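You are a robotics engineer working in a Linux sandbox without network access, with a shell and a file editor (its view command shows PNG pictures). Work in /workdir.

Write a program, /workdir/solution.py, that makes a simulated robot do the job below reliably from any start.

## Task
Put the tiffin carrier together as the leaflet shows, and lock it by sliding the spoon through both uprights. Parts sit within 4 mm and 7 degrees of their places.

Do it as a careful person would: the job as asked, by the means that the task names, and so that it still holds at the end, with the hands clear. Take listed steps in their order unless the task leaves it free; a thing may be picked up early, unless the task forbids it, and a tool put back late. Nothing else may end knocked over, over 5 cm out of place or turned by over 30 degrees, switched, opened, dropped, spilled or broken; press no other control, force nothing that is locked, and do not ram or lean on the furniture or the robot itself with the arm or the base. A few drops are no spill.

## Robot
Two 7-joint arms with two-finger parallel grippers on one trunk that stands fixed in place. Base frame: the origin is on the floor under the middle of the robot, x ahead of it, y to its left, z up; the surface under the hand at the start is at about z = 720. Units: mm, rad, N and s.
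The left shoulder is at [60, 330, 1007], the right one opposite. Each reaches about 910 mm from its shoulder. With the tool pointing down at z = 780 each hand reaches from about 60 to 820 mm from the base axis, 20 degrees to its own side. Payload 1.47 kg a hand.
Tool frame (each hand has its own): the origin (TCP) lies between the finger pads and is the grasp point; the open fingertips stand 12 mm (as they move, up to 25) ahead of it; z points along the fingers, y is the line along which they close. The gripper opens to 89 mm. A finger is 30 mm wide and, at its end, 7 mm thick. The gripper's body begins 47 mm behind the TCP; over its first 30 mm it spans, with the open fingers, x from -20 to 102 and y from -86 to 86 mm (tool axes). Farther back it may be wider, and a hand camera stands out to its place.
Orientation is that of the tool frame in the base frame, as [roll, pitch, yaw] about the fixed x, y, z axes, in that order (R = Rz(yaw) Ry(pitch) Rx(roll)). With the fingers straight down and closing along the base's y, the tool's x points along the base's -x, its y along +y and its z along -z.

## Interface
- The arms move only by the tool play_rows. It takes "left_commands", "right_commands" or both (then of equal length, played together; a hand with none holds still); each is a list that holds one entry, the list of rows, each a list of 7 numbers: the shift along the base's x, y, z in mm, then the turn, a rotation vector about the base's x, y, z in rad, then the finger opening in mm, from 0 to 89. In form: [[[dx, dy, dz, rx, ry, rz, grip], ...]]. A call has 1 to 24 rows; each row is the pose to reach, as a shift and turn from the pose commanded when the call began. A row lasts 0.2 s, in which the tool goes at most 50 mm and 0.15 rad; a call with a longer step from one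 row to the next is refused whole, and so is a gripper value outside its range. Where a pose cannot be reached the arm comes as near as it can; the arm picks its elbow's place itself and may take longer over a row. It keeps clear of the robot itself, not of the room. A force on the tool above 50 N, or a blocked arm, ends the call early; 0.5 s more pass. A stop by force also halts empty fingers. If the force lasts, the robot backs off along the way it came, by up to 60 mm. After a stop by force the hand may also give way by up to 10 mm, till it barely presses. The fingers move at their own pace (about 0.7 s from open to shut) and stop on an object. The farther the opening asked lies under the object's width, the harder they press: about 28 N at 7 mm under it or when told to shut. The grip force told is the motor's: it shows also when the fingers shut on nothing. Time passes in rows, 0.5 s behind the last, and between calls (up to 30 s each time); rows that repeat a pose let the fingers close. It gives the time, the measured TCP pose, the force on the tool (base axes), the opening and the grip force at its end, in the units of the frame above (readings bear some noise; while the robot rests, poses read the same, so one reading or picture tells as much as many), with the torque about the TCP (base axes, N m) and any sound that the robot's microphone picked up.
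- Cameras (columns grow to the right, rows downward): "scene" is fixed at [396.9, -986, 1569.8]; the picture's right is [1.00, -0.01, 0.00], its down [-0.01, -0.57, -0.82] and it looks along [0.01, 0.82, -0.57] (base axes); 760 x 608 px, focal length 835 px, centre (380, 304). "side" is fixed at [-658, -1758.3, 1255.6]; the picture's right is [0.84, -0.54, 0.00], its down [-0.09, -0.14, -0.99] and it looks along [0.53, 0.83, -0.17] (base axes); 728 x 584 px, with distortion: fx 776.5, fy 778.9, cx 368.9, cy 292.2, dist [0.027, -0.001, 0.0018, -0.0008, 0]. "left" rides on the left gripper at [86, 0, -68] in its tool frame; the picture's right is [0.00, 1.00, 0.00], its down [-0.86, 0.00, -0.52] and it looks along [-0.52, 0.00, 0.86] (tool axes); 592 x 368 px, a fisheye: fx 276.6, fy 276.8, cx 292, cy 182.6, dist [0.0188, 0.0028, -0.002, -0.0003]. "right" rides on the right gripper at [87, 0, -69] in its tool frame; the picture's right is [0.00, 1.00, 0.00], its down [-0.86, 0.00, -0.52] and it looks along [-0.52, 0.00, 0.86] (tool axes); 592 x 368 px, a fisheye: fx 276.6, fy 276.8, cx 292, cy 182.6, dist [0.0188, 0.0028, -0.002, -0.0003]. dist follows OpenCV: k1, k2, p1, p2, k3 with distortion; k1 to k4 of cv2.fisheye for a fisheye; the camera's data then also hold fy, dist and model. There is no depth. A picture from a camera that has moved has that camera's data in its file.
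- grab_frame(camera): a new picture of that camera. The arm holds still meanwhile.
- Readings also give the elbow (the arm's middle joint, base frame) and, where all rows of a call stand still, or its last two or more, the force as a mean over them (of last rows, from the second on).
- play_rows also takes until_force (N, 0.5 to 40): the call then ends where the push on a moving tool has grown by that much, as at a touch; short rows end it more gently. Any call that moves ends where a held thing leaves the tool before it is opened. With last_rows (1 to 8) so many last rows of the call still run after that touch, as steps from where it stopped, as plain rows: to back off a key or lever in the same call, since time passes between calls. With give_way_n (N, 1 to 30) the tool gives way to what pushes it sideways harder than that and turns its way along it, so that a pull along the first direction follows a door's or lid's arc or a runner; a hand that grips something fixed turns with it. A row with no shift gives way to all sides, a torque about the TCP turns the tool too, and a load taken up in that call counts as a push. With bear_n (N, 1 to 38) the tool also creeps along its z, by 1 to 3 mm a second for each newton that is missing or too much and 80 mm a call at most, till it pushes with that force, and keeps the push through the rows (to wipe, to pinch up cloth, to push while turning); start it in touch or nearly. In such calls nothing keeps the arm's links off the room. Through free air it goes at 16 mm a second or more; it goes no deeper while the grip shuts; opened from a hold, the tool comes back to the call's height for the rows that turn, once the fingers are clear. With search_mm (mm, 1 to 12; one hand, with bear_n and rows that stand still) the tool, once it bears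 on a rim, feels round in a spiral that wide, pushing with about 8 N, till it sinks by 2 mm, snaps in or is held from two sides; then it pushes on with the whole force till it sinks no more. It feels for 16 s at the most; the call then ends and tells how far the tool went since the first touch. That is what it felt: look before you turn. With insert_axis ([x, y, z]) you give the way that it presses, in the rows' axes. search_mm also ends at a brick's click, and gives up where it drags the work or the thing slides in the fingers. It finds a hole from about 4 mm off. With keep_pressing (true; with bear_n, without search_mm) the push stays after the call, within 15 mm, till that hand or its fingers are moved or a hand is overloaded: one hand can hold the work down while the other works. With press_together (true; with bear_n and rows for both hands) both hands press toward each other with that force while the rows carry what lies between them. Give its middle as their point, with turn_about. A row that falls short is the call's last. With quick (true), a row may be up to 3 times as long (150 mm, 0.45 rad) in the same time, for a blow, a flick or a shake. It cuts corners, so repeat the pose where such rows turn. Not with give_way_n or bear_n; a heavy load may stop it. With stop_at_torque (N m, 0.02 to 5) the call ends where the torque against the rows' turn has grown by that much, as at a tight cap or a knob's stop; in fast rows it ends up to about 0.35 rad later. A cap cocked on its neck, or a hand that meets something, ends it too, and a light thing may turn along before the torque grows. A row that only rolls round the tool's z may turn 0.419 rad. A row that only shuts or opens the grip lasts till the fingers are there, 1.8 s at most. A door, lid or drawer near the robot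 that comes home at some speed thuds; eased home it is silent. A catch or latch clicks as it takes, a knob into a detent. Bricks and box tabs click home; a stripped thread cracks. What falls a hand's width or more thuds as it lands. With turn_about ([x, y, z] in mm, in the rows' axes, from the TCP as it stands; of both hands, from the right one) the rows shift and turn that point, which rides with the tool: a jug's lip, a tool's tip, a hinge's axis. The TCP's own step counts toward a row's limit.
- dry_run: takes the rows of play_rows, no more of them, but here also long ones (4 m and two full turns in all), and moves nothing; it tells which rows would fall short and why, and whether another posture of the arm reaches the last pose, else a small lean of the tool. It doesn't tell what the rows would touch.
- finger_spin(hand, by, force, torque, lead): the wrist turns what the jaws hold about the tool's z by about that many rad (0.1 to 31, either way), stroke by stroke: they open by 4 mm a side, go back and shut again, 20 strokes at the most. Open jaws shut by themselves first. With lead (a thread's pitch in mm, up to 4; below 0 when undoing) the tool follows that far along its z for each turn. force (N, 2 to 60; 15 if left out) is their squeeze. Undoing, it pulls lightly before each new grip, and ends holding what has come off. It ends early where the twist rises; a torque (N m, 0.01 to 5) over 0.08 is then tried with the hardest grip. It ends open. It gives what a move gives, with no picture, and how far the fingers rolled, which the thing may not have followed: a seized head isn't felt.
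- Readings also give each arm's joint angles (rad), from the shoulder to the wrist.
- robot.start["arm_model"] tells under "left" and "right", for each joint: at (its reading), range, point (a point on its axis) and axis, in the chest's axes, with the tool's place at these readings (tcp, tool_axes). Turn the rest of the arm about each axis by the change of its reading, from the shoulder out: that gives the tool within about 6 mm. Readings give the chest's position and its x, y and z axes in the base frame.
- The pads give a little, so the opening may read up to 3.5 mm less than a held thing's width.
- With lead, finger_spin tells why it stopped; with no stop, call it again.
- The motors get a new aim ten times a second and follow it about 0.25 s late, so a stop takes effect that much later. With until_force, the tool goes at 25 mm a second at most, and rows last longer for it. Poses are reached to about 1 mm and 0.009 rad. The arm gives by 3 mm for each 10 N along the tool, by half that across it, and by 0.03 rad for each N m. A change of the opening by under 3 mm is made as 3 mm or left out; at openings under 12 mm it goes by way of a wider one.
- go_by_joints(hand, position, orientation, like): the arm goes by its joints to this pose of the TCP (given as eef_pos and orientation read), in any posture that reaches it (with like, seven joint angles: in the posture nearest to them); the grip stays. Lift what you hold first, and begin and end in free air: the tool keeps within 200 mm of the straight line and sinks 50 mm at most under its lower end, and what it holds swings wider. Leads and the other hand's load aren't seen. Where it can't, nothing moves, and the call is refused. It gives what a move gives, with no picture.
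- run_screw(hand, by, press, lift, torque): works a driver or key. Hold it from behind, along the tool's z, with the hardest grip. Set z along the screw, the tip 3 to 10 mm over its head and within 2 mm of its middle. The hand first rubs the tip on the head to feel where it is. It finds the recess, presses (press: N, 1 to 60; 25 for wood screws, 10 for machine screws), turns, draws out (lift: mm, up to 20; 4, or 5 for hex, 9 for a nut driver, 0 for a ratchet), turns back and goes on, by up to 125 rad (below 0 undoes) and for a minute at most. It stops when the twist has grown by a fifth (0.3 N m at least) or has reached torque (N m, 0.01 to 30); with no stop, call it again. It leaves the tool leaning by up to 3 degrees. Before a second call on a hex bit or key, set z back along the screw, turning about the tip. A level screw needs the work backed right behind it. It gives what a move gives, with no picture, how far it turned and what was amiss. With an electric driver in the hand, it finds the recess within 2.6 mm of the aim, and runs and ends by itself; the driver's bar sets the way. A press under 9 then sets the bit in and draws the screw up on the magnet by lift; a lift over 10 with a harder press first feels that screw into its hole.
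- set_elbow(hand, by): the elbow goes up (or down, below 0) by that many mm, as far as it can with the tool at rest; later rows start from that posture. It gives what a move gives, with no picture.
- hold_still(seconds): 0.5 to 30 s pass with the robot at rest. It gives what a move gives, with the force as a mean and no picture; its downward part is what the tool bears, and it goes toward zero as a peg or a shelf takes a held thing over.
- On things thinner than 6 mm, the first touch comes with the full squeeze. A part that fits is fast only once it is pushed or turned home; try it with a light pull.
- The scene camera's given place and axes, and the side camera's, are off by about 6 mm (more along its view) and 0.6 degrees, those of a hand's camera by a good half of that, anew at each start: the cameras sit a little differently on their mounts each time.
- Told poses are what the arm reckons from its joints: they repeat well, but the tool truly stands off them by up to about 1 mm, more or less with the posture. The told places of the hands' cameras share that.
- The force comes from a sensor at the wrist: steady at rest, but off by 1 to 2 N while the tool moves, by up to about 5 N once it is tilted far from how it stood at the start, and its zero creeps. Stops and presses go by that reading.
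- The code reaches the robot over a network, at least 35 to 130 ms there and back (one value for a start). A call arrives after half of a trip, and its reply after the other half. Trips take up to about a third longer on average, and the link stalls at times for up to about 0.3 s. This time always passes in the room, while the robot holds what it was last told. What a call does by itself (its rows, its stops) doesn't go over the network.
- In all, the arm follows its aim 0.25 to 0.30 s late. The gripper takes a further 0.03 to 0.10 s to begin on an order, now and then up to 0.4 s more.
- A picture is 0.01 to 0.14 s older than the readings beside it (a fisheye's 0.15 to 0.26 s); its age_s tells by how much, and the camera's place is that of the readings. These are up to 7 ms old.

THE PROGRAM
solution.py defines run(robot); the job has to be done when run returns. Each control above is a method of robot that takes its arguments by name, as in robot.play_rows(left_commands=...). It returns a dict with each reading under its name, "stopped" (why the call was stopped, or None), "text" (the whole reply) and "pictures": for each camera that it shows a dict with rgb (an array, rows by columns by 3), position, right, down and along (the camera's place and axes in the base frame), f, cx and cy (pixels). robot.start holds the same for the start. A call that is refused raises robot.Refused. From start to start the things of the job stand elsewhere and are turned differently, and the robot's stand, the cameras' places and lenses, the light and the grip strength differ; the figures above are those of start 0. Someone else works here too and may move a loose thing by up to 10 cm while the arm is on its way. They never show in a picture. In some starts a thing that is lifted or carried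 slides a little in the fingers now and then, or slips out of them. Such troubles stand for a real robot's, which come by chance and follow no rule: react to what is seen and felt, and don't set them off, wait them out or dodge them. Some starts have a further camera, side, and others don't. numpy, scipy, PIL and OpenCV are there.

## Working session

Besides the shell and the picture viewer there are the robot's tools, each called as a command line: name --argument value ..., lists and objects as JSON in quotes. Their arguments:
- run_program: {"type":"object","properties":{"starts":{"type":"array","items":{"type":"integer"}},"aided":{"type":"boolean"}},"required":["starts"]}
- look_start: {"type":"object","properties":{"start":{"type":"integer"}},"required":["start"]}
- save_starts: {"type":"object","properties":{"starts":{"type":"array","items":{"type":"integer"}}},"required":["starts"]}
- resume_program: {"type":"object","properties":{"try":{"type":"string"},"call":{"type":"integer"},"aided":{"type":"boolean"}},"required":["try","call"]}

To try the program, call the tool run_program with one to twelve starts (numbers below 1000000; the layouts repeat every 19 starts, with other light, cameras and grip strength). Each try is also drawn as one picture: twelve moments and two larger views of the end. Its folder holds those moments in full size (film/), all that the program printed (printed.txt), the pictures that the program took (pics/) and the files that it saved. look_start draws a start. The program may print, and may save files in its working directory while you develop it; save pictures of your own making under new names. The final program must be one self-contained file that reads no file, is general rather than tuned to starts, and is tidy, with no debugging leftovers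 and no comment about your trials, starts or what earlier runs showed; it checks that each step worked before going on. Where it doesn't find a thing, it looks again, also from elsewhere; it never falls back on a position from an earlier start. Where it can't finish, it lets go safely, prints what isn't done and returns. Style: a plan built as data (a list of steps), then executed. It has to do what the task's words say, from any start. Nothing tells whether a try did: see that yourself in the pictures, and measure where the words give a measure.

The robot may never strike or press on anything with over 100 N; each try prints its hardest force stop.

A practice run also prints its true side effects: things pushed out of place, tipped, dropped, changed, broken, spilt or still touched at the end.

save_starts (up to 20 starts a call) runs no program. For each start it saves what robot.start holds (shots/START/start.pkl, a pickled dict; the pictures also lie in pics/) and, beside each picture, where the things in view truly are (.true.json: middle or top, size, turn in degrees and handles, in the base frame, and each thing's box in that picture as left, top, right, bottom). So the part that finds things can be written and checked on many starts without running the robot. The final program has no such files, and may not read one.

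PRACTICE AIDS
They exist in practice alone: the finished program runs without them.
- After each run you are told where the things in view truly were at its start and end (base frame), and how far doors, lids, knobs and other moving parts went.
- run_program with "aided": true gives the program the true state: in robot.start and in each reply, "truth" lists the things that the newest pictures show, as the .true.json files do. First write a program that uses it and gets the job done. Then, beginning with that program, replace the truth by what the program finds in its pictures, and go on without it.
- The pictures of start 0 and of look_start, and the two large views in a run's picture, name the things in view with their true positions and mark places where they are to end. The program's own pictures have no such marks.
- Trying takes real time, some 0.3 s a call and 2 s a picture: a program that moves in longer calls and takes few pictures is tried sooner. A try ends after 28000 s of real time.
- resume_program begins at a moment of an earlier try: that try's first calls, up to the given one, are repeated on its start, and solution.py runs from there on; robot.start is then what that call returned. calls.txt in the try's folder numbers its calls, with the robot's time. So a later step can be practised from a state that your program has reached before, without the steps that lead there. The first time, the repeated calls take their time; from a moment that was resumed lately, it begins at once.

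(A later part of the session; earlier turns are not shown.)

```bash
cd /workdir; cat src/c_parts.py src/d_hand.py
```

```text
# ---------------------------------------------------------------- the parts

def oval(a, b=None, centre=0.0):
    b = b or a
    angles = np.linspace(0, 2 * np.pi, int(8 + a), endpoint=False)
    c, s = np.cos(angles), np.sin(angles)
    return np.column_stack([centre + a * c, b * s, np.arctan2(a * s, b * c)])


def sides(start, end, half_width, y=0.0):
    return np.array([(x, y + k * half_width, np.pi / 2) for x in np.arange(start + 2, end, 6.0) for k in (-1, 1)])


def ends(half_length, start, end):
    return np.array([(k * half_length, y, 0) for y in np.arange(start + 1, end, 3.0) for k in (-1, 1)])


@dataclass
class Lie:
    """A way in which a part rests on the table."""
    plan: list                          # the level edges that it shows, see plan_peaks
    yaws: tuple = (0.0,)                # at which that plan is tried
    height: float = 0.0                 # of the part's origin
    roll: float = 0.0

    def at(self, T):
        """The part's pose over T, a level pose on the table."""
        return raised(T, self.height) @ rolled(self.roll)


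@dataclass(eq=False)
class Grasp:
    """Tool poses in a part's frame."""
    closing: np.ndarray                 # as the fingers close
    carrying: np.ndarray                # once the part has settled between the pads
    cost: float
    opening: float                      # of the fingers on their way to it
    width: tuple                        # range of the opening when the part is held
    deeper: float = 0.0                 # how much deeper the fingers go, unless they touch the table before


def pinches(fingertips, opening, width, leans, tips=(0,)):
    """Grasps with the fingertips at this point. Leaning and tipping buy reach; the first lean is the best."""
    grasps = []
    for lean, tip in itertools.product(leans, tips):
        tool = drawn_back(pointing_down(np.add(fingertips, 15 * abs(np.sin(lean)) * UP), 0, lean), 24)
        tipped = drawn_back(drawn_back(tool, -12) @ rolled(tip), 12)
        grasps.append(Grasp(tipped, tool, 12 * abs(lean - leans[0]) + 70 * tip ** 2, opening, width))
    return grasps


def pickup(fingertips, cost, *how):
    """A grasp for a fallen part, with the fingertips at this pose."""
    return Grasp(drawn_back(fingertips, 24), drawn_back(fingertips, 24), 30 + cost, *how)


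def presses(points, roll=0.0):
    """Ways to set the shut fingers on these points of a fallen part, which lies with this roll."""
    tips = [pose(point) @ rolled(-roll) @ pointing_down((0, 0, 0), yaw) @ rolled(tip) @ pose((0, -7 * np.sign(tip), 0))
            for point in points for yaw in np.arange(8) * np.pi / 4 for tip in (0, -0.6, 0.6)]
    return [pickup(T, 25 + 8 * slant_of(rolled(roll) @ T), 0, None, 8) for T in tips]


@dataclass(eq=False)
class Part:
    name: str
    shape: Shape
    lies: list = ()                     # the first is how it is laid out
    round_plan: bool = False            # whether their level edges look the same at any yaw
    period: float = 2 * np.pi           # the turn after which the part looks the same; 0 for any turn
    grasps: list = ()
    pickups: list = ()
    presses: list = ()
    colour: str = None
    colour_points: np.ndarray = None
    profile: Shape = None               # of a flat part, which looks the same from above and below
    pose: np.ndarray = None             # where it was last seen
    fallen: bool = False                # whether it may have turned over
    face_up: bool = False               # whether a flat part has been seen to lie right side up on the table

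    def __post_init__(self):
        self.bulk = self.shape.bulk()

    def lies_flat(self):
        return any(abs(self.pose[2, 3] - TABLE - lie.height) < 1.5 and abs(tilt_of(self.pose) - lie.roll) < 0.01
                   for lie in self.lies)

    def twins(self, T):
        """All poses at which the part would look as it does at T."""
        turns = np.arange(0, 2 * np.pi - 1e-6, self.period or np.pi / 6)
        return [T @ turned(turn) for turn in turns]

    def lowest(self, T):
        return apply(T, self.bulk)[:, 2].min()

    def shift(self, A, B):
        """How far its points move at most between two poses."""
        return norm(apply(A, self.bulk) - apply(B, self.bulk), axis=1).max()


LEANS = (0, -0.2, 0.2, -0.35, 0.35)
HALF_TURN, FULL_TURN = np.arange(0, np.pi, 0.04), np.arange(0, 2 * np.pi, 0.04)


def make_tin(name, height, colour):
    rim = oval(50.5)
    wall = np.array([(x, y, height - depth) for x, y in rim[:, :2] for depth in (20, 28)])
    grasps = []
    for y in (-51, 51):
        grasps += pinches((0, y, max(height - 34, 12)), 36, (1.5, 12), LEANS, (0, -0.3, 0.3))
        grasps += pinches((0, y, height - 24), 36, (1.5, 12), LEANS[:1], (-0.55, 0.55, -0.75, 0.75))
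    return Part(name, tin_shape(height), [Lie([(height, rim)])], True, np.pi, grasps, colour=colour, colour_points=wall)


def make_handle():
    upright = Lie([(22, sides(-68, 68, 14)), (22, ends(68, -14, 14)), (65, sides(-38, 38, 8))], HALF_TURN)
    on_side = Lie([(8, sides(-38, 38, 8, -63)), (32, sides(-68, 68, 1, -24.4)), (41, ends(38, -24, -5))],
                  FULL_TURN, 24.05, 1.823)
    by_plate = [pickup(pose((70, -k * 9, 21.6)) @ rolled(k * np.pi / 2), 0, 32, (0.3, 5)) for k in (-1, 1)]
    by_foot = [pickup(pose((38, -k * 9, -1)) @ rolled(k * np.pi / 2) @ turned(-k * np.pi / 2), 1, 32, (0.3, 5))
               for k in (-1, 1)]
    return Part("handle", handle_shape(), [upright, on_side], False, np.pi,
                pinches((0, 0, 40), 44, (11, 19), LEANS), by_plate + by_foot, presses([(0, 7.5, 63.2)], on_side.roll))


def make_spoon():
    outline = [sides(SPOON_TIP_X, 50, 4), oval(21, 14, BOWL_X)]
    lies = [Lie([(height + 1, marks) for marks in outline], FULL_TURN, height) for height in (25.6, 2.5)]
    by_bowl = pinches((BOWL_X + 2, 0, -20), 46, (22, 31), (-0.15, -0.28, -0.42, 0))
    by_shaft = [pickup(pointing_down((x, 0, 1), yaw), cost + np.pi - yaw, 24, (4, 10), 14)
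                for x, cost in ((-70, 5), (-50, 2), (-30, 0), (-10, 9), (10, 10), (30, 11)) for yaw in (0, np.pi)]
    return Part("spoon", spoon_shape(), lies, grasps=by_bowl, pickups=by_shaft,
                presses=presses([(x, 0, 1) for x in (BOWL_X, 0, -78)]), profile=spoon_profile_shape())


def make_leaflet():
    """It faces the robot."""
    lines = [(on_leaflet(start, up), end)
             for start, end, up in ((-202, 202, 97), (-202, 202, 185), (64, 113, 41), (64, 113, 51))]
    plan = [(z, sides(start, end, 0, y)[::2]) for (start, y, z), end in lines]
    return Part("leaflet", leaflet_shape(), [Lie(plan, np.arange(-0.4, 0.4, 0.02) - np.pi / 2)])


def make_parts():
    parts = [
        Part("frame", frame_shape(), [Lie([(3, oval(46))])], True, np.pi),
        make_tin("deep tin", 62, "green"),
        make_tin("medium tin", 52, "yellow"),
        make_tin("shallow tin", 42, "red"),
        Part("lid", lid_shape(), [Lie([(8, oval(52.6)), (22, oval(10.5))])], True, 0,
             pinches((0, 0, 10.5), 46, (16, 25), LEANS)),
        make_handle(),
        make_spoon(),
    ]
    return {part.name: part for part in parts}


def sightings(lie, views, region, count):
    """Poses in the region at which a part may be lying in this way."""
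    return [lie.at(T) for T in plan_peaks(lie.plan, lie.yaws, views, region, count)]


def search_lying(part, lie, views, blockers, region):
    peaks = sightings(lie, views, region, 5)
    peaks = [T for T in peaks if not part.colour or colour_at(apply(T, part.colour_points), views) == part.colour]
    if part.round_plan and part.period:
        peaks = [best_yaw(part.shape, T, views, blockers) for T in peaks[:3]]
    peaks = promising(part.shape, peaks, views, blockers, 3, 2)
    return best_of(fit(part.shape, T, views, blockers, ON_TABLE) for T in peaks)


def best_yaw(shape, T, views, blockers):
    nearest = sorted((view for view in views if view.sees(T[None, :3, 3])[0]), key=lambda view: gap(view.pose, T))
    turns = [T @ turned(yaw) for yaw in np.arange(0, np.pi, 0.06)]
    return promising(shape, turns, nearest[:3] or views, blockers, 1, 2)[0]


def search_leaning(part, views, blockers, region):
    """Fit a long part that lies with one end or both on something.

    In a single view it looks much as if it lay on the table; the other views tell how high its ends are.
    """
    lie, guesses = part.lies[-1], []
    for view in views:
        eye = view.pose[:3, 3]
        for T in promising(part.shape, sightings(lie, [view], region, 4), [view], blockers, 2):
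            tips = apply(T, np.array([(70, 0, 0), (-70, 0, 0)]))
            for lifts in itertools.product((0, 8, 17, 27, 42, 60, 80), repeat=2):
                head, tail = tips + (eye - tips) * np.array(lifts)[:, None] / (eye[2] - T[2, 3])
                guesses.append(heading(head, head - tail) @ pose((-70, 0, 0)) @ rolled(lie.roll))
    return best_of(loose_fits(part.shape, guesses, views, blockers, 6))


# ---------------------------------------------------------------- the hands

LONGEST_REACH = 648.0                   # from the shoulder to the wrist
FOREARM_RADIUS = 48.0
RESTING_POSTURE = [-0.7, -0.5, 0.0, 2.25, 0.0, 1.4, -2.1]


def robot_front(points):
    """The x ahead of which these points of a load are clear of the trunk and, higher up, of the upper arms."""
    return 185 + np.interp(np.abs(points[:, 1]), (170, 260), (0, 70)) * np.interp(points[:, 2], (870, 940), (0, 1))


class Hand:
    """One arm: its readings, its camera's mount, its load and its moves."""

    def __init__(self, robot, name):
        self.robot, self.name = robot, name
        self.side = 1 if name == "left" else -1
        self.shoulder = np.add(robot.start["chest position"], robot.start["arm_model"][name]["point"][0])
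        self.read(robot.start)
        self.aim, self.grip = self.tool, self.opening       # as last commanded
        self.held, self.hold = None, None                   # the load and its pose in the tool frame
        self.cant = 0.0                                     # a flat load's roll, which the hold leaves out
        self.grasp = None                                   # the one in use
        self.cramped = False                                # whether the arm's posture has hindered a move
        self.lens = robot.start["pictures"][name]
        axes = np.column_stack([self.lens[axis] for axis in ("right", "down", "along")])
        self.told_mount = self.mount = inv(self.tool) @ pose(self.lens["position"], rotvec(axes))
        self.rest = pointing_down((300, self.side * 540 + 20, 1060), -self.side * 1.4)

    def read(self, reply):
        turn = Rotation.from_euler("xyz", reply[self.name + "_orientation"]).as_rotvec()
        self.tool = pose(reply[self.name + "_eef_pos"], turn)
        self.opening = reply[self.name + "_grip_width"]
        self.roll = self.side * reply[self.name + "_joint angles"][6]

    @property
    def load(self):
        """The pose of what is held."""
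        return self.tool @ self.hold

    @property
    def awry(self):
        """Whether the load has turned over between the fingers."""
        return bool(self.held) and self.opening < self.grasp.width[0]

    @property
    def parked(self):
        return gap(self.aim, self.rest) < 20

    def picture(self):
        return View(self, self.robot.grab_frame(camera=self.name)["pictures"][self.name]["rgb"])

    def bearing(self, T):
        return np.arctan2(*(T[:2, 3] - self.shoulder[:2])[::-1])

    def over(self, T, roll):
        """The tool pointing down at T, with the wrist rolled that far from its middle."""
        return pointing_down(T[:3, 3], self.bearing(T) + roll)

    def wrist(self, T):
        back = T[:3, 3] - 247 * T[:3, 2]
        out = back - self.shoulder
        return back - 76 * unit(out - (out @ T[:3, 2]) * T[:3, 2])

    def forearm(self, T):
        """Points of the forearm's axis next to the wrist, as low as they can be."""
        wrist = self.wrist(T)
        return wrist + np.outer((0, 50, 100), unit(self.shoulder - wrist))

    def strain(self, T):
        """How awkward a tool pose is for this arm; infinite if out of reach. An empty hand plans with a margin."""
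        reach = norm(self.wrist(T) - self.shoulder)
        if not 135 < reach < LONGEST_REACH - (0 if self.held else 2.5):
            return np.inf
        roll = abs(wrap(yaw_of(T) - self.bearing(T)))
        return (max(reach - 590, 0) / 30) ** 2 + (max(230 - reach, 0) / 40) ** 2 + (max(roll - 2.3, 0) / 0.4) ** 2

    def footprint(self, tools):
        """Points of the floor plan that the arm passes over at these tool poses."""
        joints = [(self.shoulder, self.wrist(T), T[:3, 3]) for T in tools]
        return np.vstack([np.linspace(a, b, 10)[:, :2] for chain in joints for a, b in zip(chain, chain[1:])])

    def route(self, waypoints, step, turn_step):
        """Tool poses along straight lines through the waypoints; the wrist rolls the way that is free."""
        here, roll, poses = self.aim, self.roll, []
        for there in waypoints:
            yaws = np.array([yaw_of(here), yaw_of(there)])
            tilts = [rotvec(inv(pointing_down((0, 0, 0), yaw)) @ T) for yaw, T in zip(yaws, (here, there))]
            roll += wrap(yaws[0] - self.bearing(here) - roll)
            new_roll = roll + wrap(yaws[1] - self.bearing(there) - roll)
            if abs(new_roll) > np.pi and abs(wrap(yaws[1] - yaws[0])) + gap(here, there) / 300 > 0.6:
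                new_roll = wrap(new_roll)
            turn = new_roll + self.bearing(there) - roll - self.bearing(here)
            count = int(max(1, np.ceil(gap(here, there) / step),
                            np.ceil((abs(turn) + norm(tilts[1] - tilts[0])) / turn_step)))
            for share in np.arange(1, count + 1) / count:
                position = here[:3, 3] + share * (there[:3, 3] - here[:3, 3])
                tilt = tilts[0] + share * (tilts[1] - tilts[0])
                poses.append(pointing_down(position, yaws[0] + share * turn) @ pose(turn=tilt))
            here, roll = there, new_roll
        return poses

    def commands(self, poses):
        rows, turn = [], np.zeros(3)
        for T in poses:
            step = difference(T, self.aim)
            turn = min(step[3:], step[3:] - 2 * np.pi * unit(step[3:]), key=lambda option: norm(option - turn))
            rows.append([float(value) for value in (*step[:3], *turn, self.grip)])
        return {self.name + "_commands": [rows]}

    def can_follow(self, waypoints):
        try:
            reply = self.robot.dry_run(**self.commands(self.route(waypoints, 2000, 1.5)[:24]))
        except self.robot.Refused:
            return False
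        self.cramped |= "at its end" in reply["text"]
        return "would fall short" not in reply["text"]

    def play(self, poses, **options):
        """Play up to 24 rows. True if they ran to their end, False after a touch."""
        try:
            reply = self.robot.play_rows(**self.commands(poses), **options)
        except self.robot.Refused as reason:
            raise Setback(f"the {self.name} arm has refused a move ({reason})")
        was_awry = self.awry
        self.read(reply)
        stop = reply["stopped"] or ""
        short = "out of reach" in reply["text"]
        self.cramped |= short and "stretched" not in reply["text"]
        if stop or short:
            self.aim = self.tool
        else:                           # take up any drift beyond the motors' own coarseness
            error, coarseness = difference(self.tool, poses[-1]), np.repeat([0.6, 0.005], 3)
            self.aim = nudged(poses[-1], error - np.clip(error, -coarseness, coarseness))
        if self.held and ("left the tool" in stop or self.opening < min(self.grasp.width[0], 1.5)):
            part, self.held = self.held, None
            part.pose, part.fallen = part.lies[0].at(level((*self.load[:2, 3], TABLE), yaw_of(self.load))), True
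            raise Setback(f"the {part.name} has left the fingers")
        if self.awry and not was_awry:
            raise Setback(f"the {self.held.name} has turned over in the fingers")
        if short:
            raise OutOfReach(f"the {self.name} arm has fallen short")
        if stop and "as was asked" not in stop:
            raise Setback(f"the {self.name} arm was stopped ({stop})")
        return not stop

    def follow(self, poses, touch=None):
        """Play these rows and come to rest. With touch (N), False if something was in the way."""
        poses, options = poses + poses[-1:] * 3, {"until_force": touch} if touch else {}
        return all(self.play(poses[i:i + 22], **options) for i in range(0, len(poses), 22))

    def go(self, T, step=None, touch=None):
        step = step or (5 if touch else 25)
        return self.follow(self.route([T], step, min(step / 150, 0.11)), touch)

    def feel_to(self, T, step=None, touch=6.0):
        """Move where the way should be free, stopping at the first touch."""
        if not self.go(T, step=step, touch=touch):
            raise Setback(f"something is in the {self.name} hand's way")

    def aloft(self, T):
        """T at a height where the hand and its load clear everything on the table."""
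        hanging = T[2, 3] - self.held.lowest(T @ self.hold) if self.held else 0
        if self.awry:
            hanging = np.ptp(self.held.bulk, axis=0).max()
        return self.within_reach(at_height(T, max(T[2, 3], TABLE + max(294, UPRIGHT_TOP + 34 + hanging))))

    def within_reach(self, T):
        """T, drawn toward the shoulder if it is too far out, or pushed ahead if the load is too near the robot."""
        inward = np.r_[unit(self.shoulder[:2] - T[:2, 3]), 0]
        while norm(self.wrist(T) - self.shoulder) > LONGEST_REACH - 2 and norm(self.shoulder[:2] - T[:2, 3]) > 300:
            T = pose(2 * inward) @ T
        load = apply(T @ self.hold, self.held.bulk) if self.held else np.zeros((0, 3))
        return pose(((robot_front(load) - load[:, 0]).max(initial=0), 0, 0)) @ T

    def travel(self, T):
        """Go up and across to above T."""
        pace = (35, 0.11) if self.held else (42, 0.14)
        rows = [self.within_reach(row) for row in self.route([self.aloft(self.aim), self.aloft(T)], *pace)]
        self.follow(self.route(rows, 48, 0.145))

        self.grip = opening
        self.play([self.aim] * 2)

    def take(self, part, T):
        """Close the fingers on the part, which is at T."""
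        grasp = self.grasp
        self.set_grip(0)
        if not grasp.width[0] < self.opening < grasp.width[1]:
            raise Setback(f"the {self.name} fingers have not closed on the {part.name}")
        self.held, self.hold, self.cant = part, inv(grasp.carrying) @ grasp.closing @ inv(self.tool) @ T, 0.0

    def note_hold(self, T):
        """The load has been seen at T."""
        self.hold = seen = inv(self.tool) @ T
        if self.held.profile:
            self.hold = unrolled(seen) @ rolled(np.pi * (seen[2, 2] < 0))
            self.cant = rotvec(inv(self.hold) @ seen)[0]

    def release(self):
        self.held = None
        if self.grasp and self.grip < self.grasp.opening:
            self.set_grip(self.grasp.opening)

    def force(self):
        return np.array(self.robot.hold_still(seconds=0.5)[self.name + "_wrist_force"])

    def park(self):
        if not self.parked:
            self.travel(self.rest)

    def unwind(self):
        """Go aside, with a load only as far as the table, and take up a posture that leaves all joints room."""
        place = self.aloft(self.over(level((400, self.side * 300, 1080)), -self.side * 2.1)) if self.held else self.rest
        with contextlib.suppress(OutOfReach):
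            self.travel(place)
        angles = Rotation.from_matrix(place[:3, :3]).as_euler("xyz")
        with contextlib.suppress(self.robot.Refused):
            self.read(self.robot.go_by_joints(hand=self.name, position=place[:3, 3].tolist(),
                                              orientation=angles.tolist(), like=RESTING_POSTURE))
            self.aim = self.tool
        self.cramped = False
```

```bash
cd /workdir; sed -n 1,340p src/e_job.py
```

```text
# ---------------------------------------------------------------- the job

@dataclass
class Step:
    """Bring a part home along a straight way. Places are in the frame's axes."""
    part: str
    home: tuple                         # of the part's origin
    way: tuple                          # from there outward
    clear: float                        # how far out the part is clear of the carrier
    stops: tuple                        # how far out it halts for a look; the last but one is past all uprights' edges
    seated: bool = True                 # whether its way ends against something
    hover: float = 0.0                  # how far above that way it is carried
    watched: bool = False               # whether the other hand watches it from the side


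PLAN = [
    Step("deep tin", (0, 0, 3.7), (0, 0, 1), 207, (153, 135, 7)),
    Step("medium tin", (0, 0, 59.8), (0, 0, 1), 151, (107, 89, 7)),
    Step("shallow tin", (0, 0, 105.7), (0, 0, 1), 105, (71, 53, 7)),
    Step("lid", (0, 0, 141.8), (0, 0, 1), 69, (58, 40, 7)),
    Step("handle", (0, 0, 150.5), (0, 0, 1), 60, (32, 14, 7)),
    Step("spoon", (17.9, 0, 175.6), (1, 0, 0), 165, (146, 133, 25, 14, 5), seated=False, hover=2.6, watched=True),
]

SURVEY = {"left": [(400, 430, 3.9), (520, 330, 2.1), (480, 130, 5.1)],      # x, y and yaw of the tool
          "right": [(400, -300, 2.4), (520, -200, 4.2), (480, 0, 1.2)]}
WORKSPACE, BACKGROUND = (200, 950, -480, 720), (520, 950, -480, 480)        # x0, x1, y0, y1
ATTEMPTS = 30
DETOUR = 100                            # the cost of a hold that has to be changed on the way
STEEPEST = 0.8                          # how far a tool may slant near the table
SLIDES = [pose((x, 0, z), (0, pivot, 0)) for pivot in (0, -0.06, 0.06, -0.15, 0.15, -0.3, 0.3)     # in the tool's axes
          for x, z in ((0, 0), (-5, 0), (5, 0), (0, 5), (0, 11), (0, 17), (0, 24))]
SLIDES += [pose(turn=(0, pivot, twist)) for pivot in (0, -0.08, 0.08) for twist in (-0.2, -0.1, 0.1, 0.2)]
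DROOP = pose(turn=(0, 0.12, 0))         # by which a long load may sink in the fingers
TILTS = [pose(turn=turn) for turn in ((0, 0, 0), (0.2, 0, 0), (-0.2, 0, 0), (0, 0.2, 0), (0, -0.2, 0))]
MEETING_PLACES = [level((x, y, TABLE + 370), yaw) @ rolled(roll) for x in (400, 480, 560) for y in (-150, 0, 150)
                  for yaw in np.arange(12) * np.pi / 6 for roll in np.arange(24) * np.pi / 12]
CONVINCING = 0.37                       # the least merit of a fit that is believed


class Job:
    def __init__(self, robot):
        self.hands = [Hand(robot, name) for name in ("left", "right")]
        self.hand = self.hands[0]       # the one at work
        self.loose = make_parts()       # by name; a part leaves when it is home
        self.frame = self.loose.pop("frame")
        self.carrier = replace(self.frame, name="carrier")      # the frame with all that is on it
        self.seat = np.zeros(3)         # how far its top part stands off its axis, reckoned on the low side
        self.spoon_rest, self.leaflet = Part("spoon rest", spoon_rest_shape()), make_leaflet()
        self.first_places = []          # where the things stood at the beginning
        self.step = self.part = None    # the step in hand and its part
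        self.misses = Counter()         # by hand and grasp, how often it has failed on the part as that lies now

    def partner(self, hand):
        return self.hands[hand is self.hands[0]]

    @property
    def idle(self):
        return self.partner(self.hand)

    def use(self, hand):
        self.hand = hand
        self.idle.park()

    def others(self, part):
        """The things on the table besides the part and the load."""
        loads = [hand.held for hand in self.hands]
        return [thing for thing in (self.carrier, self.spoon_rest, self.leaflet, *self.loose.values())
                if thing is not part and thing not in loads and thing.pose is not None]

    def room(self, T):
        """How far the step's part is from the other things when it is at T."""
        points = apply(T, self.part.bulk)
        return min(thing.shape.clearance(apply(inv(thing.pose), points)) for thing in self.others(self.part))

    def blockers(self, part):
        """A function that tells what may hide the part in a view."""
        fixtures = (self.spoon_rest, self.leaflet)
        things = [(thing.shape, thing.pose) for thing in self.others(part) if thing not in fixtures]
        return lambda view: view.own + things + (view.load if part is not self.hand.held else [])

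    def turns(self):
        """The turns about the frame's axis at which the step can be done."""
        return max(self.frame.twins(np.eye(4)), self.part.twins(np.eye(4)), key=len)

    def place(self, turn, out):
        """The part's pose so far out on its way."""
        return self.carrier.pose @ turn @ level(np.add(self.step.home, np.multiply(self.step.way, out)))

    def progress(self, T):
        """For the part at T: its turn, how far out it is, and its distance and angle off its way."""
        turn = min(self.turns(), key=lambda turn: norm(difference(self.place(turn, 0), T)[3:]))
        out = apply(inv(self.place(turn, 0)), T[:3, 3]) @ self.step.way
        off = difference(T, self.place(turn, out))
        return turn, out, norm(off[:3]), norm(off[3:]) if self.part.period else tilt_of(T)

    def way_left(self):
        """How far the load is from home."""
        return self.progress(self.hand.load)[1]

    def in_carrier(self, T):
        _, out, distance, _ = self.progress(T)
        return -20 < out < self.step.clear and distance < 40

    # ------------------------------------------------------------ looking

    def tour(self, shift=(0, 0, 0)):
        """Pictures of the whole table, by hand. A hand with a load goes last."""
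        views = {}
        for hand in sorted(self.hands, key=lambda hand: bool(hand.held)):
            self.use(hand)
            hand.grip, views[hand] = hand.grip if hand.held else 89, []
            for place in np.add(SURVEY[hand.name], shift):
                hand.travel(pointing_down((*place[:2], TABLE + 340), place[2]))
                views[hand].append(hand.picture())
        return views

    def survey(self):
        """Calibrate the cameras and find all parts."""
        things, views = [self.carrier, *self.loose.values()], self.tour()
        for hand in self.hands:
            calibrate(hand, views[hand], [], (10, 7, 5, 3, 2, 1.5, 1, 1))
        for thing in things:
            self.spot(thing, sum(views.values(), []), WORKSPACE)
        landmarks = [(thing.shape, thing.pose, self.blockers(thing)) for thing in things if thing.pose is not None]
        for hand in self.hands:
            calibrate(hand, views[hand], landmarks, (2, 1.5, 1, 1, 1))
        for thing in things:
            if not self.spot(thing, sum(views.values(), [])):
                self.hunt(thing)
        self.spot(self.leaflet, sum(views.values(), []), BACKGROUND)
        self.first_places = np.array([thing.pose[:2, 3] for thing in things])
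        self.spoon_rest.pose = self.loose["spoon"].pose

    def search(self, part, views, region):
        """(handicap, fit) for the places in the region where the part may be; the unlikelier has to fit better."""
        blockers = self.blockers(part)
        fits = [(0.01, search_lying(part, lie, views, blockers, region)) for lie in part.lies]
        if part is self.part and inside(region, self.carrier.pose):
            guesses = [self.place(turn, out) @ tilt for turn in self.turns()[:2] for tilt in TILTS
                       for out in np.arange(-6, self.step.clear - 8, 6)]
            fits.append((0.03, best_of(loose_fits(part.shape, guesses, views, blockers, 4))))
        if part is self.part and part.pickups and len(views) > 1:
            fits.append((0.05, search_leaning(part, views, blockers, region)))
        floor = TABLE - (6 if part.profile else 2.5)
        return [(handicap, f) for handicap, f in fits if f.shown.min() > 8 and part.lowest(f.pose) > floor]

    def spot(self, part, views, region=None):
        """Update the part's pose if the views show it there or, with a region, anywhere in that."""
        fits = self.search(part, views, region) if region else []
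        if part.pose is not None:
            spread = ON_TABLE if part.lies_flat() and not part.fallen else PERCHED
            fits.append((0, fit(part.shape, part.pose, views, self.blockers(part), spread)))
        if part is self.part:           # it cannot be on the table under the carrier
            fits = [(handicap, f) for handicap, f in fits
                    if f.pose[2, 3] > TABLE + 1.5 or gap(f.pose, self.carrier.pose) > 60]
        doubt, found = cheapest((handicap - f.merit, f.pose) for handicap, f in fits)
        if doubt > -CONVINCING:
            return False
        if part.profile:                # a flat part's roll does not show
            found = unrolled(found)
        before = found if part.pose is None else part.pose
        part.pose = min(part.twins(found), key=lambda T: norm(difference(T, before)[3:]))
        return True

    def find(self, part):
        """Look for a part where it should be, then around there, then everywhere."""
        carrier, part.face_up = self.carrier, False
        if part.fallen:
            views = [view for turn in (-1.6, 1.6) for view in self.study(part, self.hand.over(part.pose, turn))]
        else:
            views = self.study(part, self.hand.aim)
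        if inside(around(part.pose, 150), carrier.pose):
            if not self.spot(carrier, views):
                self.spot(carrier, views, around(carrier.pose))
        if not part.fallen and self.spot(part, views):
            return
        if not self.spot(part, views, around(part.pose, 250)):
            self.hunt(part)
        if not self.hand.held:
            self.use(min(self.hands, key=lambda hand: norm(hand.shoulder - part.pose[:3, 3])))
            lengthwise = self.hand.over(part.pose, wrap(yaw_of(part.pose) - self.hand.bearing(part.pose), np.pi))
            views += self.study(part, lengthwise)
            if not self.spot(part, views[-2:], around(part.pose, 60)):
                raise Setback(f"the {part.name} is not where it seemed to be")
            part.face_up = bool(part.profile) and self.rests_on_bowl(part, views)

    def rests_on_bowl(self, part, views):
        """Whether the spoon lies free on the table with the rim of its bowl clearly above that."""
        found = fit(part.shape, part.pose, views, self.blockers(part), LOOSE)
        rim = apply(found.pose, np.array([BOWL_X, 0, 0]))[2] - TABLE
        return found.merit > 0.5 and 2.5 < rim < 10 and self.room(part.pose) > 3

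    def hunt(self, part):
        """Search the whole table for the part, each time from other places."""
        for shift in ((-40, 50, 0.3), (40, -50, -0.3)):
            views = sum(self.tour(shift).values(), [])
            if part is self.part:
                self.spot(self.carrier, views, WORKSPACE)
            if self.spot(part, views, WORKSPACE):
                return
        raise Stuck(f"the {part.name} cannot be found")

    def vantages(self, part, near):
        """The tool poses to the two sides of near from which the part shows best."""
        hand, blockers, across = self.hand, self.blockers(part), turned(yaw_of(near))

        def worth(tool):
            camera = Camera(hand, tool)
            own_eye = apply(inv(part.pose), camera.pose[:3, 3])
            points, tangents, weights, _ = part.shape.outline(own_eye)
            weights = weights * camera.sees(apply(part.pose, points), blockers(camera))
            weights *= norm(np.cross(tangents, unit(own_eye - points)), axis=1) / norm(own_eye - points, axis=1)
            return min(weights[points[:, 0] > 0].sum(), weights[points[:, 0] < 0].sum()) / (1 + hand.strain(tool) / 20)

        centre = pose(part.pose[:3, 3], rotvec(near)) if hand.held else pointing_down(part.pose[:3, 3], yaw_of(near))
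        return [max((hand.aloft(pose(apply(across, np.array([x, side * y, 0]))) @ centre)
                     for x in (-50, 10, 70) for y in (60, 110, 160)), key=worth) for side in (-1, 1)]

    def study(self, part, near):
        """Pictures of the part from both sides of near."""
        views = []
        for tool in sorted(self.vantages(part, near), key=lambda T: gap(T, self.hand.aim)):
            self.hand.travel(tool)
            views += self.look()
        return views

    def side_view(self):
        view, hand = self.idle.picture(), self.hand
        view.own.append((hand_shape(hand.opening, whole=True), hand.tool))
        view.load = [(hand.held.shape, hand.load)]
        return view

    def look(self, just_taken=False):
        """The working hand's picture, and the other's if it is watching. They tell how the load sits."""
        views = [self.hand.picture()]
        if self.hand.held:
            views += [] if self.idle.parked else [self.side_view()]
            self.measure_hold(views, just_taken)
        return views

    def measure_hold(self, views, just_taken):
        hand, part, watched = self.hand, self.hand.held, len(views) > 1
        blockers, hold = self.blockers(part), hand.hold @ rolled(hand.cant)
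        spread = SLID if just_taken or watched else SNUG
        kept = fit(part.shape, hand.tool @ hold, views, blockers, spread, (2, 1.5, 1, 1))
        slid = loose_fits(part.shape, [hand.tool @ slide @ hold for slide in SLIDES], views, blockers, 4)
        bar = max(kept.merit + (0.01 if watched else 0.1), CONVINCING)
        best = best_of([kept] + [f for f in slid if f.merit > bar and f.evidence > kept.evidence])
        if hand.awry or best.best_share < 0.27:
            raise Setback(f"the {part.name} cannot be made out in the fingers")
        if just_taken or watched or part.shift(hand.tool @ hold, best.pose) > 2.5:
            hand.note_hold(best.pose)
        for view in views:
            view.load = [(part.shape, hand.load)]

    def align(self, views):
        """Refine the carrier's pose by all of its edges, then by the frame's own."""
        carrier, blockers, reaches = self.carrier, self.blockers(self.carrier), (1.5, 1, 1, 1)
        carrier.pose = fit(carrier.shape, carrier.pose, views, blockers, ON_TABLE, reaches).pose
        stack = [(carrier.shape, carrier.pose)]
        frame = fit(self.frame.shape, carrier.pose, views, lambda view: blockers(view) + stack, ON_TABLE, reaches)
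        if frame.seen > 120:
            carrier.pose = frame.pose

    def check_carrier(self, views):
        carrier = self.carrier
        now = fit(carrier.shape, carrier.pose, views, self.blockers(carrier), (3, 3, 0.02, 1e-4, 1e-4, 0.01))
        if now.seen > 35 and (now.best_share < 0.27 or gap(now.pose, carrier.pose) > 4 / len(views)):
            raise Setback("the carrier has moved")

    def post_watcher(self, tools):
        """Bring the idle hand to the side of the load's way, if there is room, and take its bearings by the carrier."""
        watcher, carrier = self.idle, self.carrier
        cost, post = self.best_post(self.hand, tools)
        if cost < np.inf and watcher.can_follow([post]):
            watcher.grip = 89
            watcher.travel(post)
            seen = fit(carrier.shape, carrier.pose, [self.side_view()], self.blockers(carrier), SHIFTED)
            if seen.merit < 0.3:
                raise Setback("the carrier has moved")
            watcher.tool = carrier.pose @ inv(seen.pose) @ watcher.tool

    # ------------------------------------------------------------ choosing

    def crowding(self, hand, tools, grasp):
        """What it costs that the arm, open for this grasp, comes near other things at these tool poses."""
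        if max(map(slant_of, tools)) > STEEPEST:
            return np.inf
        body = hand_shape(grasp.opening, whole=True)
        points = np.vstack([apply(thing.pose, thing.bulk) for thing in self.others(self.part)])
        room = min(body.clearance(apply(inv(T), points[norm(points - T[:3, 3], axis=1) < 240])) for T in tools)
        tall, forearm = points[points[:, 2] > TABLE + 120], np.vstack([hand.forearm(T) for T in tools])
        room = min(room, cdist(tall, forearm).min(initial=np.inf) - FOREARM_RADIUS)
        return np.inf if room < 1 else max(16 - room, 0) ** 2 / 12

    def best_post(self, hand, tools):
        """(cost, tool pose) of the partner's best place for a side view while the hand is at these tool poses."""
        watcher, carrier, busy = self.partner(hand), self.carrier, hand.footprint(tools)

        def cost(post):
            way = [pose(share * difference(watcher.rest, post)[:3]) @ post for share in (0, 0.2, 0.4, 0.6)]
            room = norm(watcher.footprint(way)[:, None] - busy, axis=-1).min()
            slant = np.cos(yaw_of(post) - yaw_of(carrier.pose))
            return np.inf if room < 150 else watcher.strain(post) + 8 * slant ** 2 + (max(220 - room, 0) / 30) ** 2

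        posts = [pointing_down(apply(level(carrier.pose[:3, 3], yaw), np.array([distance, 0, 310])), yaw, lean)
                 for yaw in np.arange(0, 2 * np.pi, 0.2) for distance, lean in ((130, -0.45), (180, -0.6))]
        return cheapest((cost(post), post) for post in posts)

    def easiest_turn(self, hand, hold):
        """(cost, turn) of the easiest way to bring the part home with this hold."""
        best = np.inf, None
        for turn in self.turns():
            tools = [self.place(turn, out) @ inv(hold) for out in np.linspace(0, self.step.clear, 4)]
            cost = max(map(hand.strain, tools))
            if cost < best[0]:
                cost += self.crowding(hand, tools, self.part.grasps[0])
            if cost < best[0] and self.step.watched:
                drooped = self.place(turn, self.step.clear) @ inv(DROOP @ hold)
                cost += 15 * np.isinf(hand.strain(drooped)) + min(self.best_post(hand, tools)[0], 25)
            best = cheapest([best, (cost, turn)])
        return best

    def direct_cost(self, hand, grasp):
        """What it costs to bring the part home with this grasp."""
        return self.easiest_turn(hand, inv(grasp.carrying))[0] if grasp in self.part.grasps else np.inf

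    def choose_grasp(self):
        """Choose a hand and its grasp; return the turn to the part's twin on which it is used."""
        part, options = self.part, []
        grasps = [*part.pickups, *(() if part.fallen and part.profile else part.grasps),
                  *(part.presses if part.lowest(part.pose) < TABLE + 10 else ())]
        detours = {hand: DETOUR + min(self.direct_cost(self.partner(hand), part.grasps[0]), 30) for hand in self.hands}
        for hand, grasp in itertools.product(self.hands, grasps):
            onward = None
            for twin in part.twins(np.eye(4)):
                tools = [raised(part.pose @ twin @ grasp.closing, height) for height in (0, 35, 70, 140, 210)]
```

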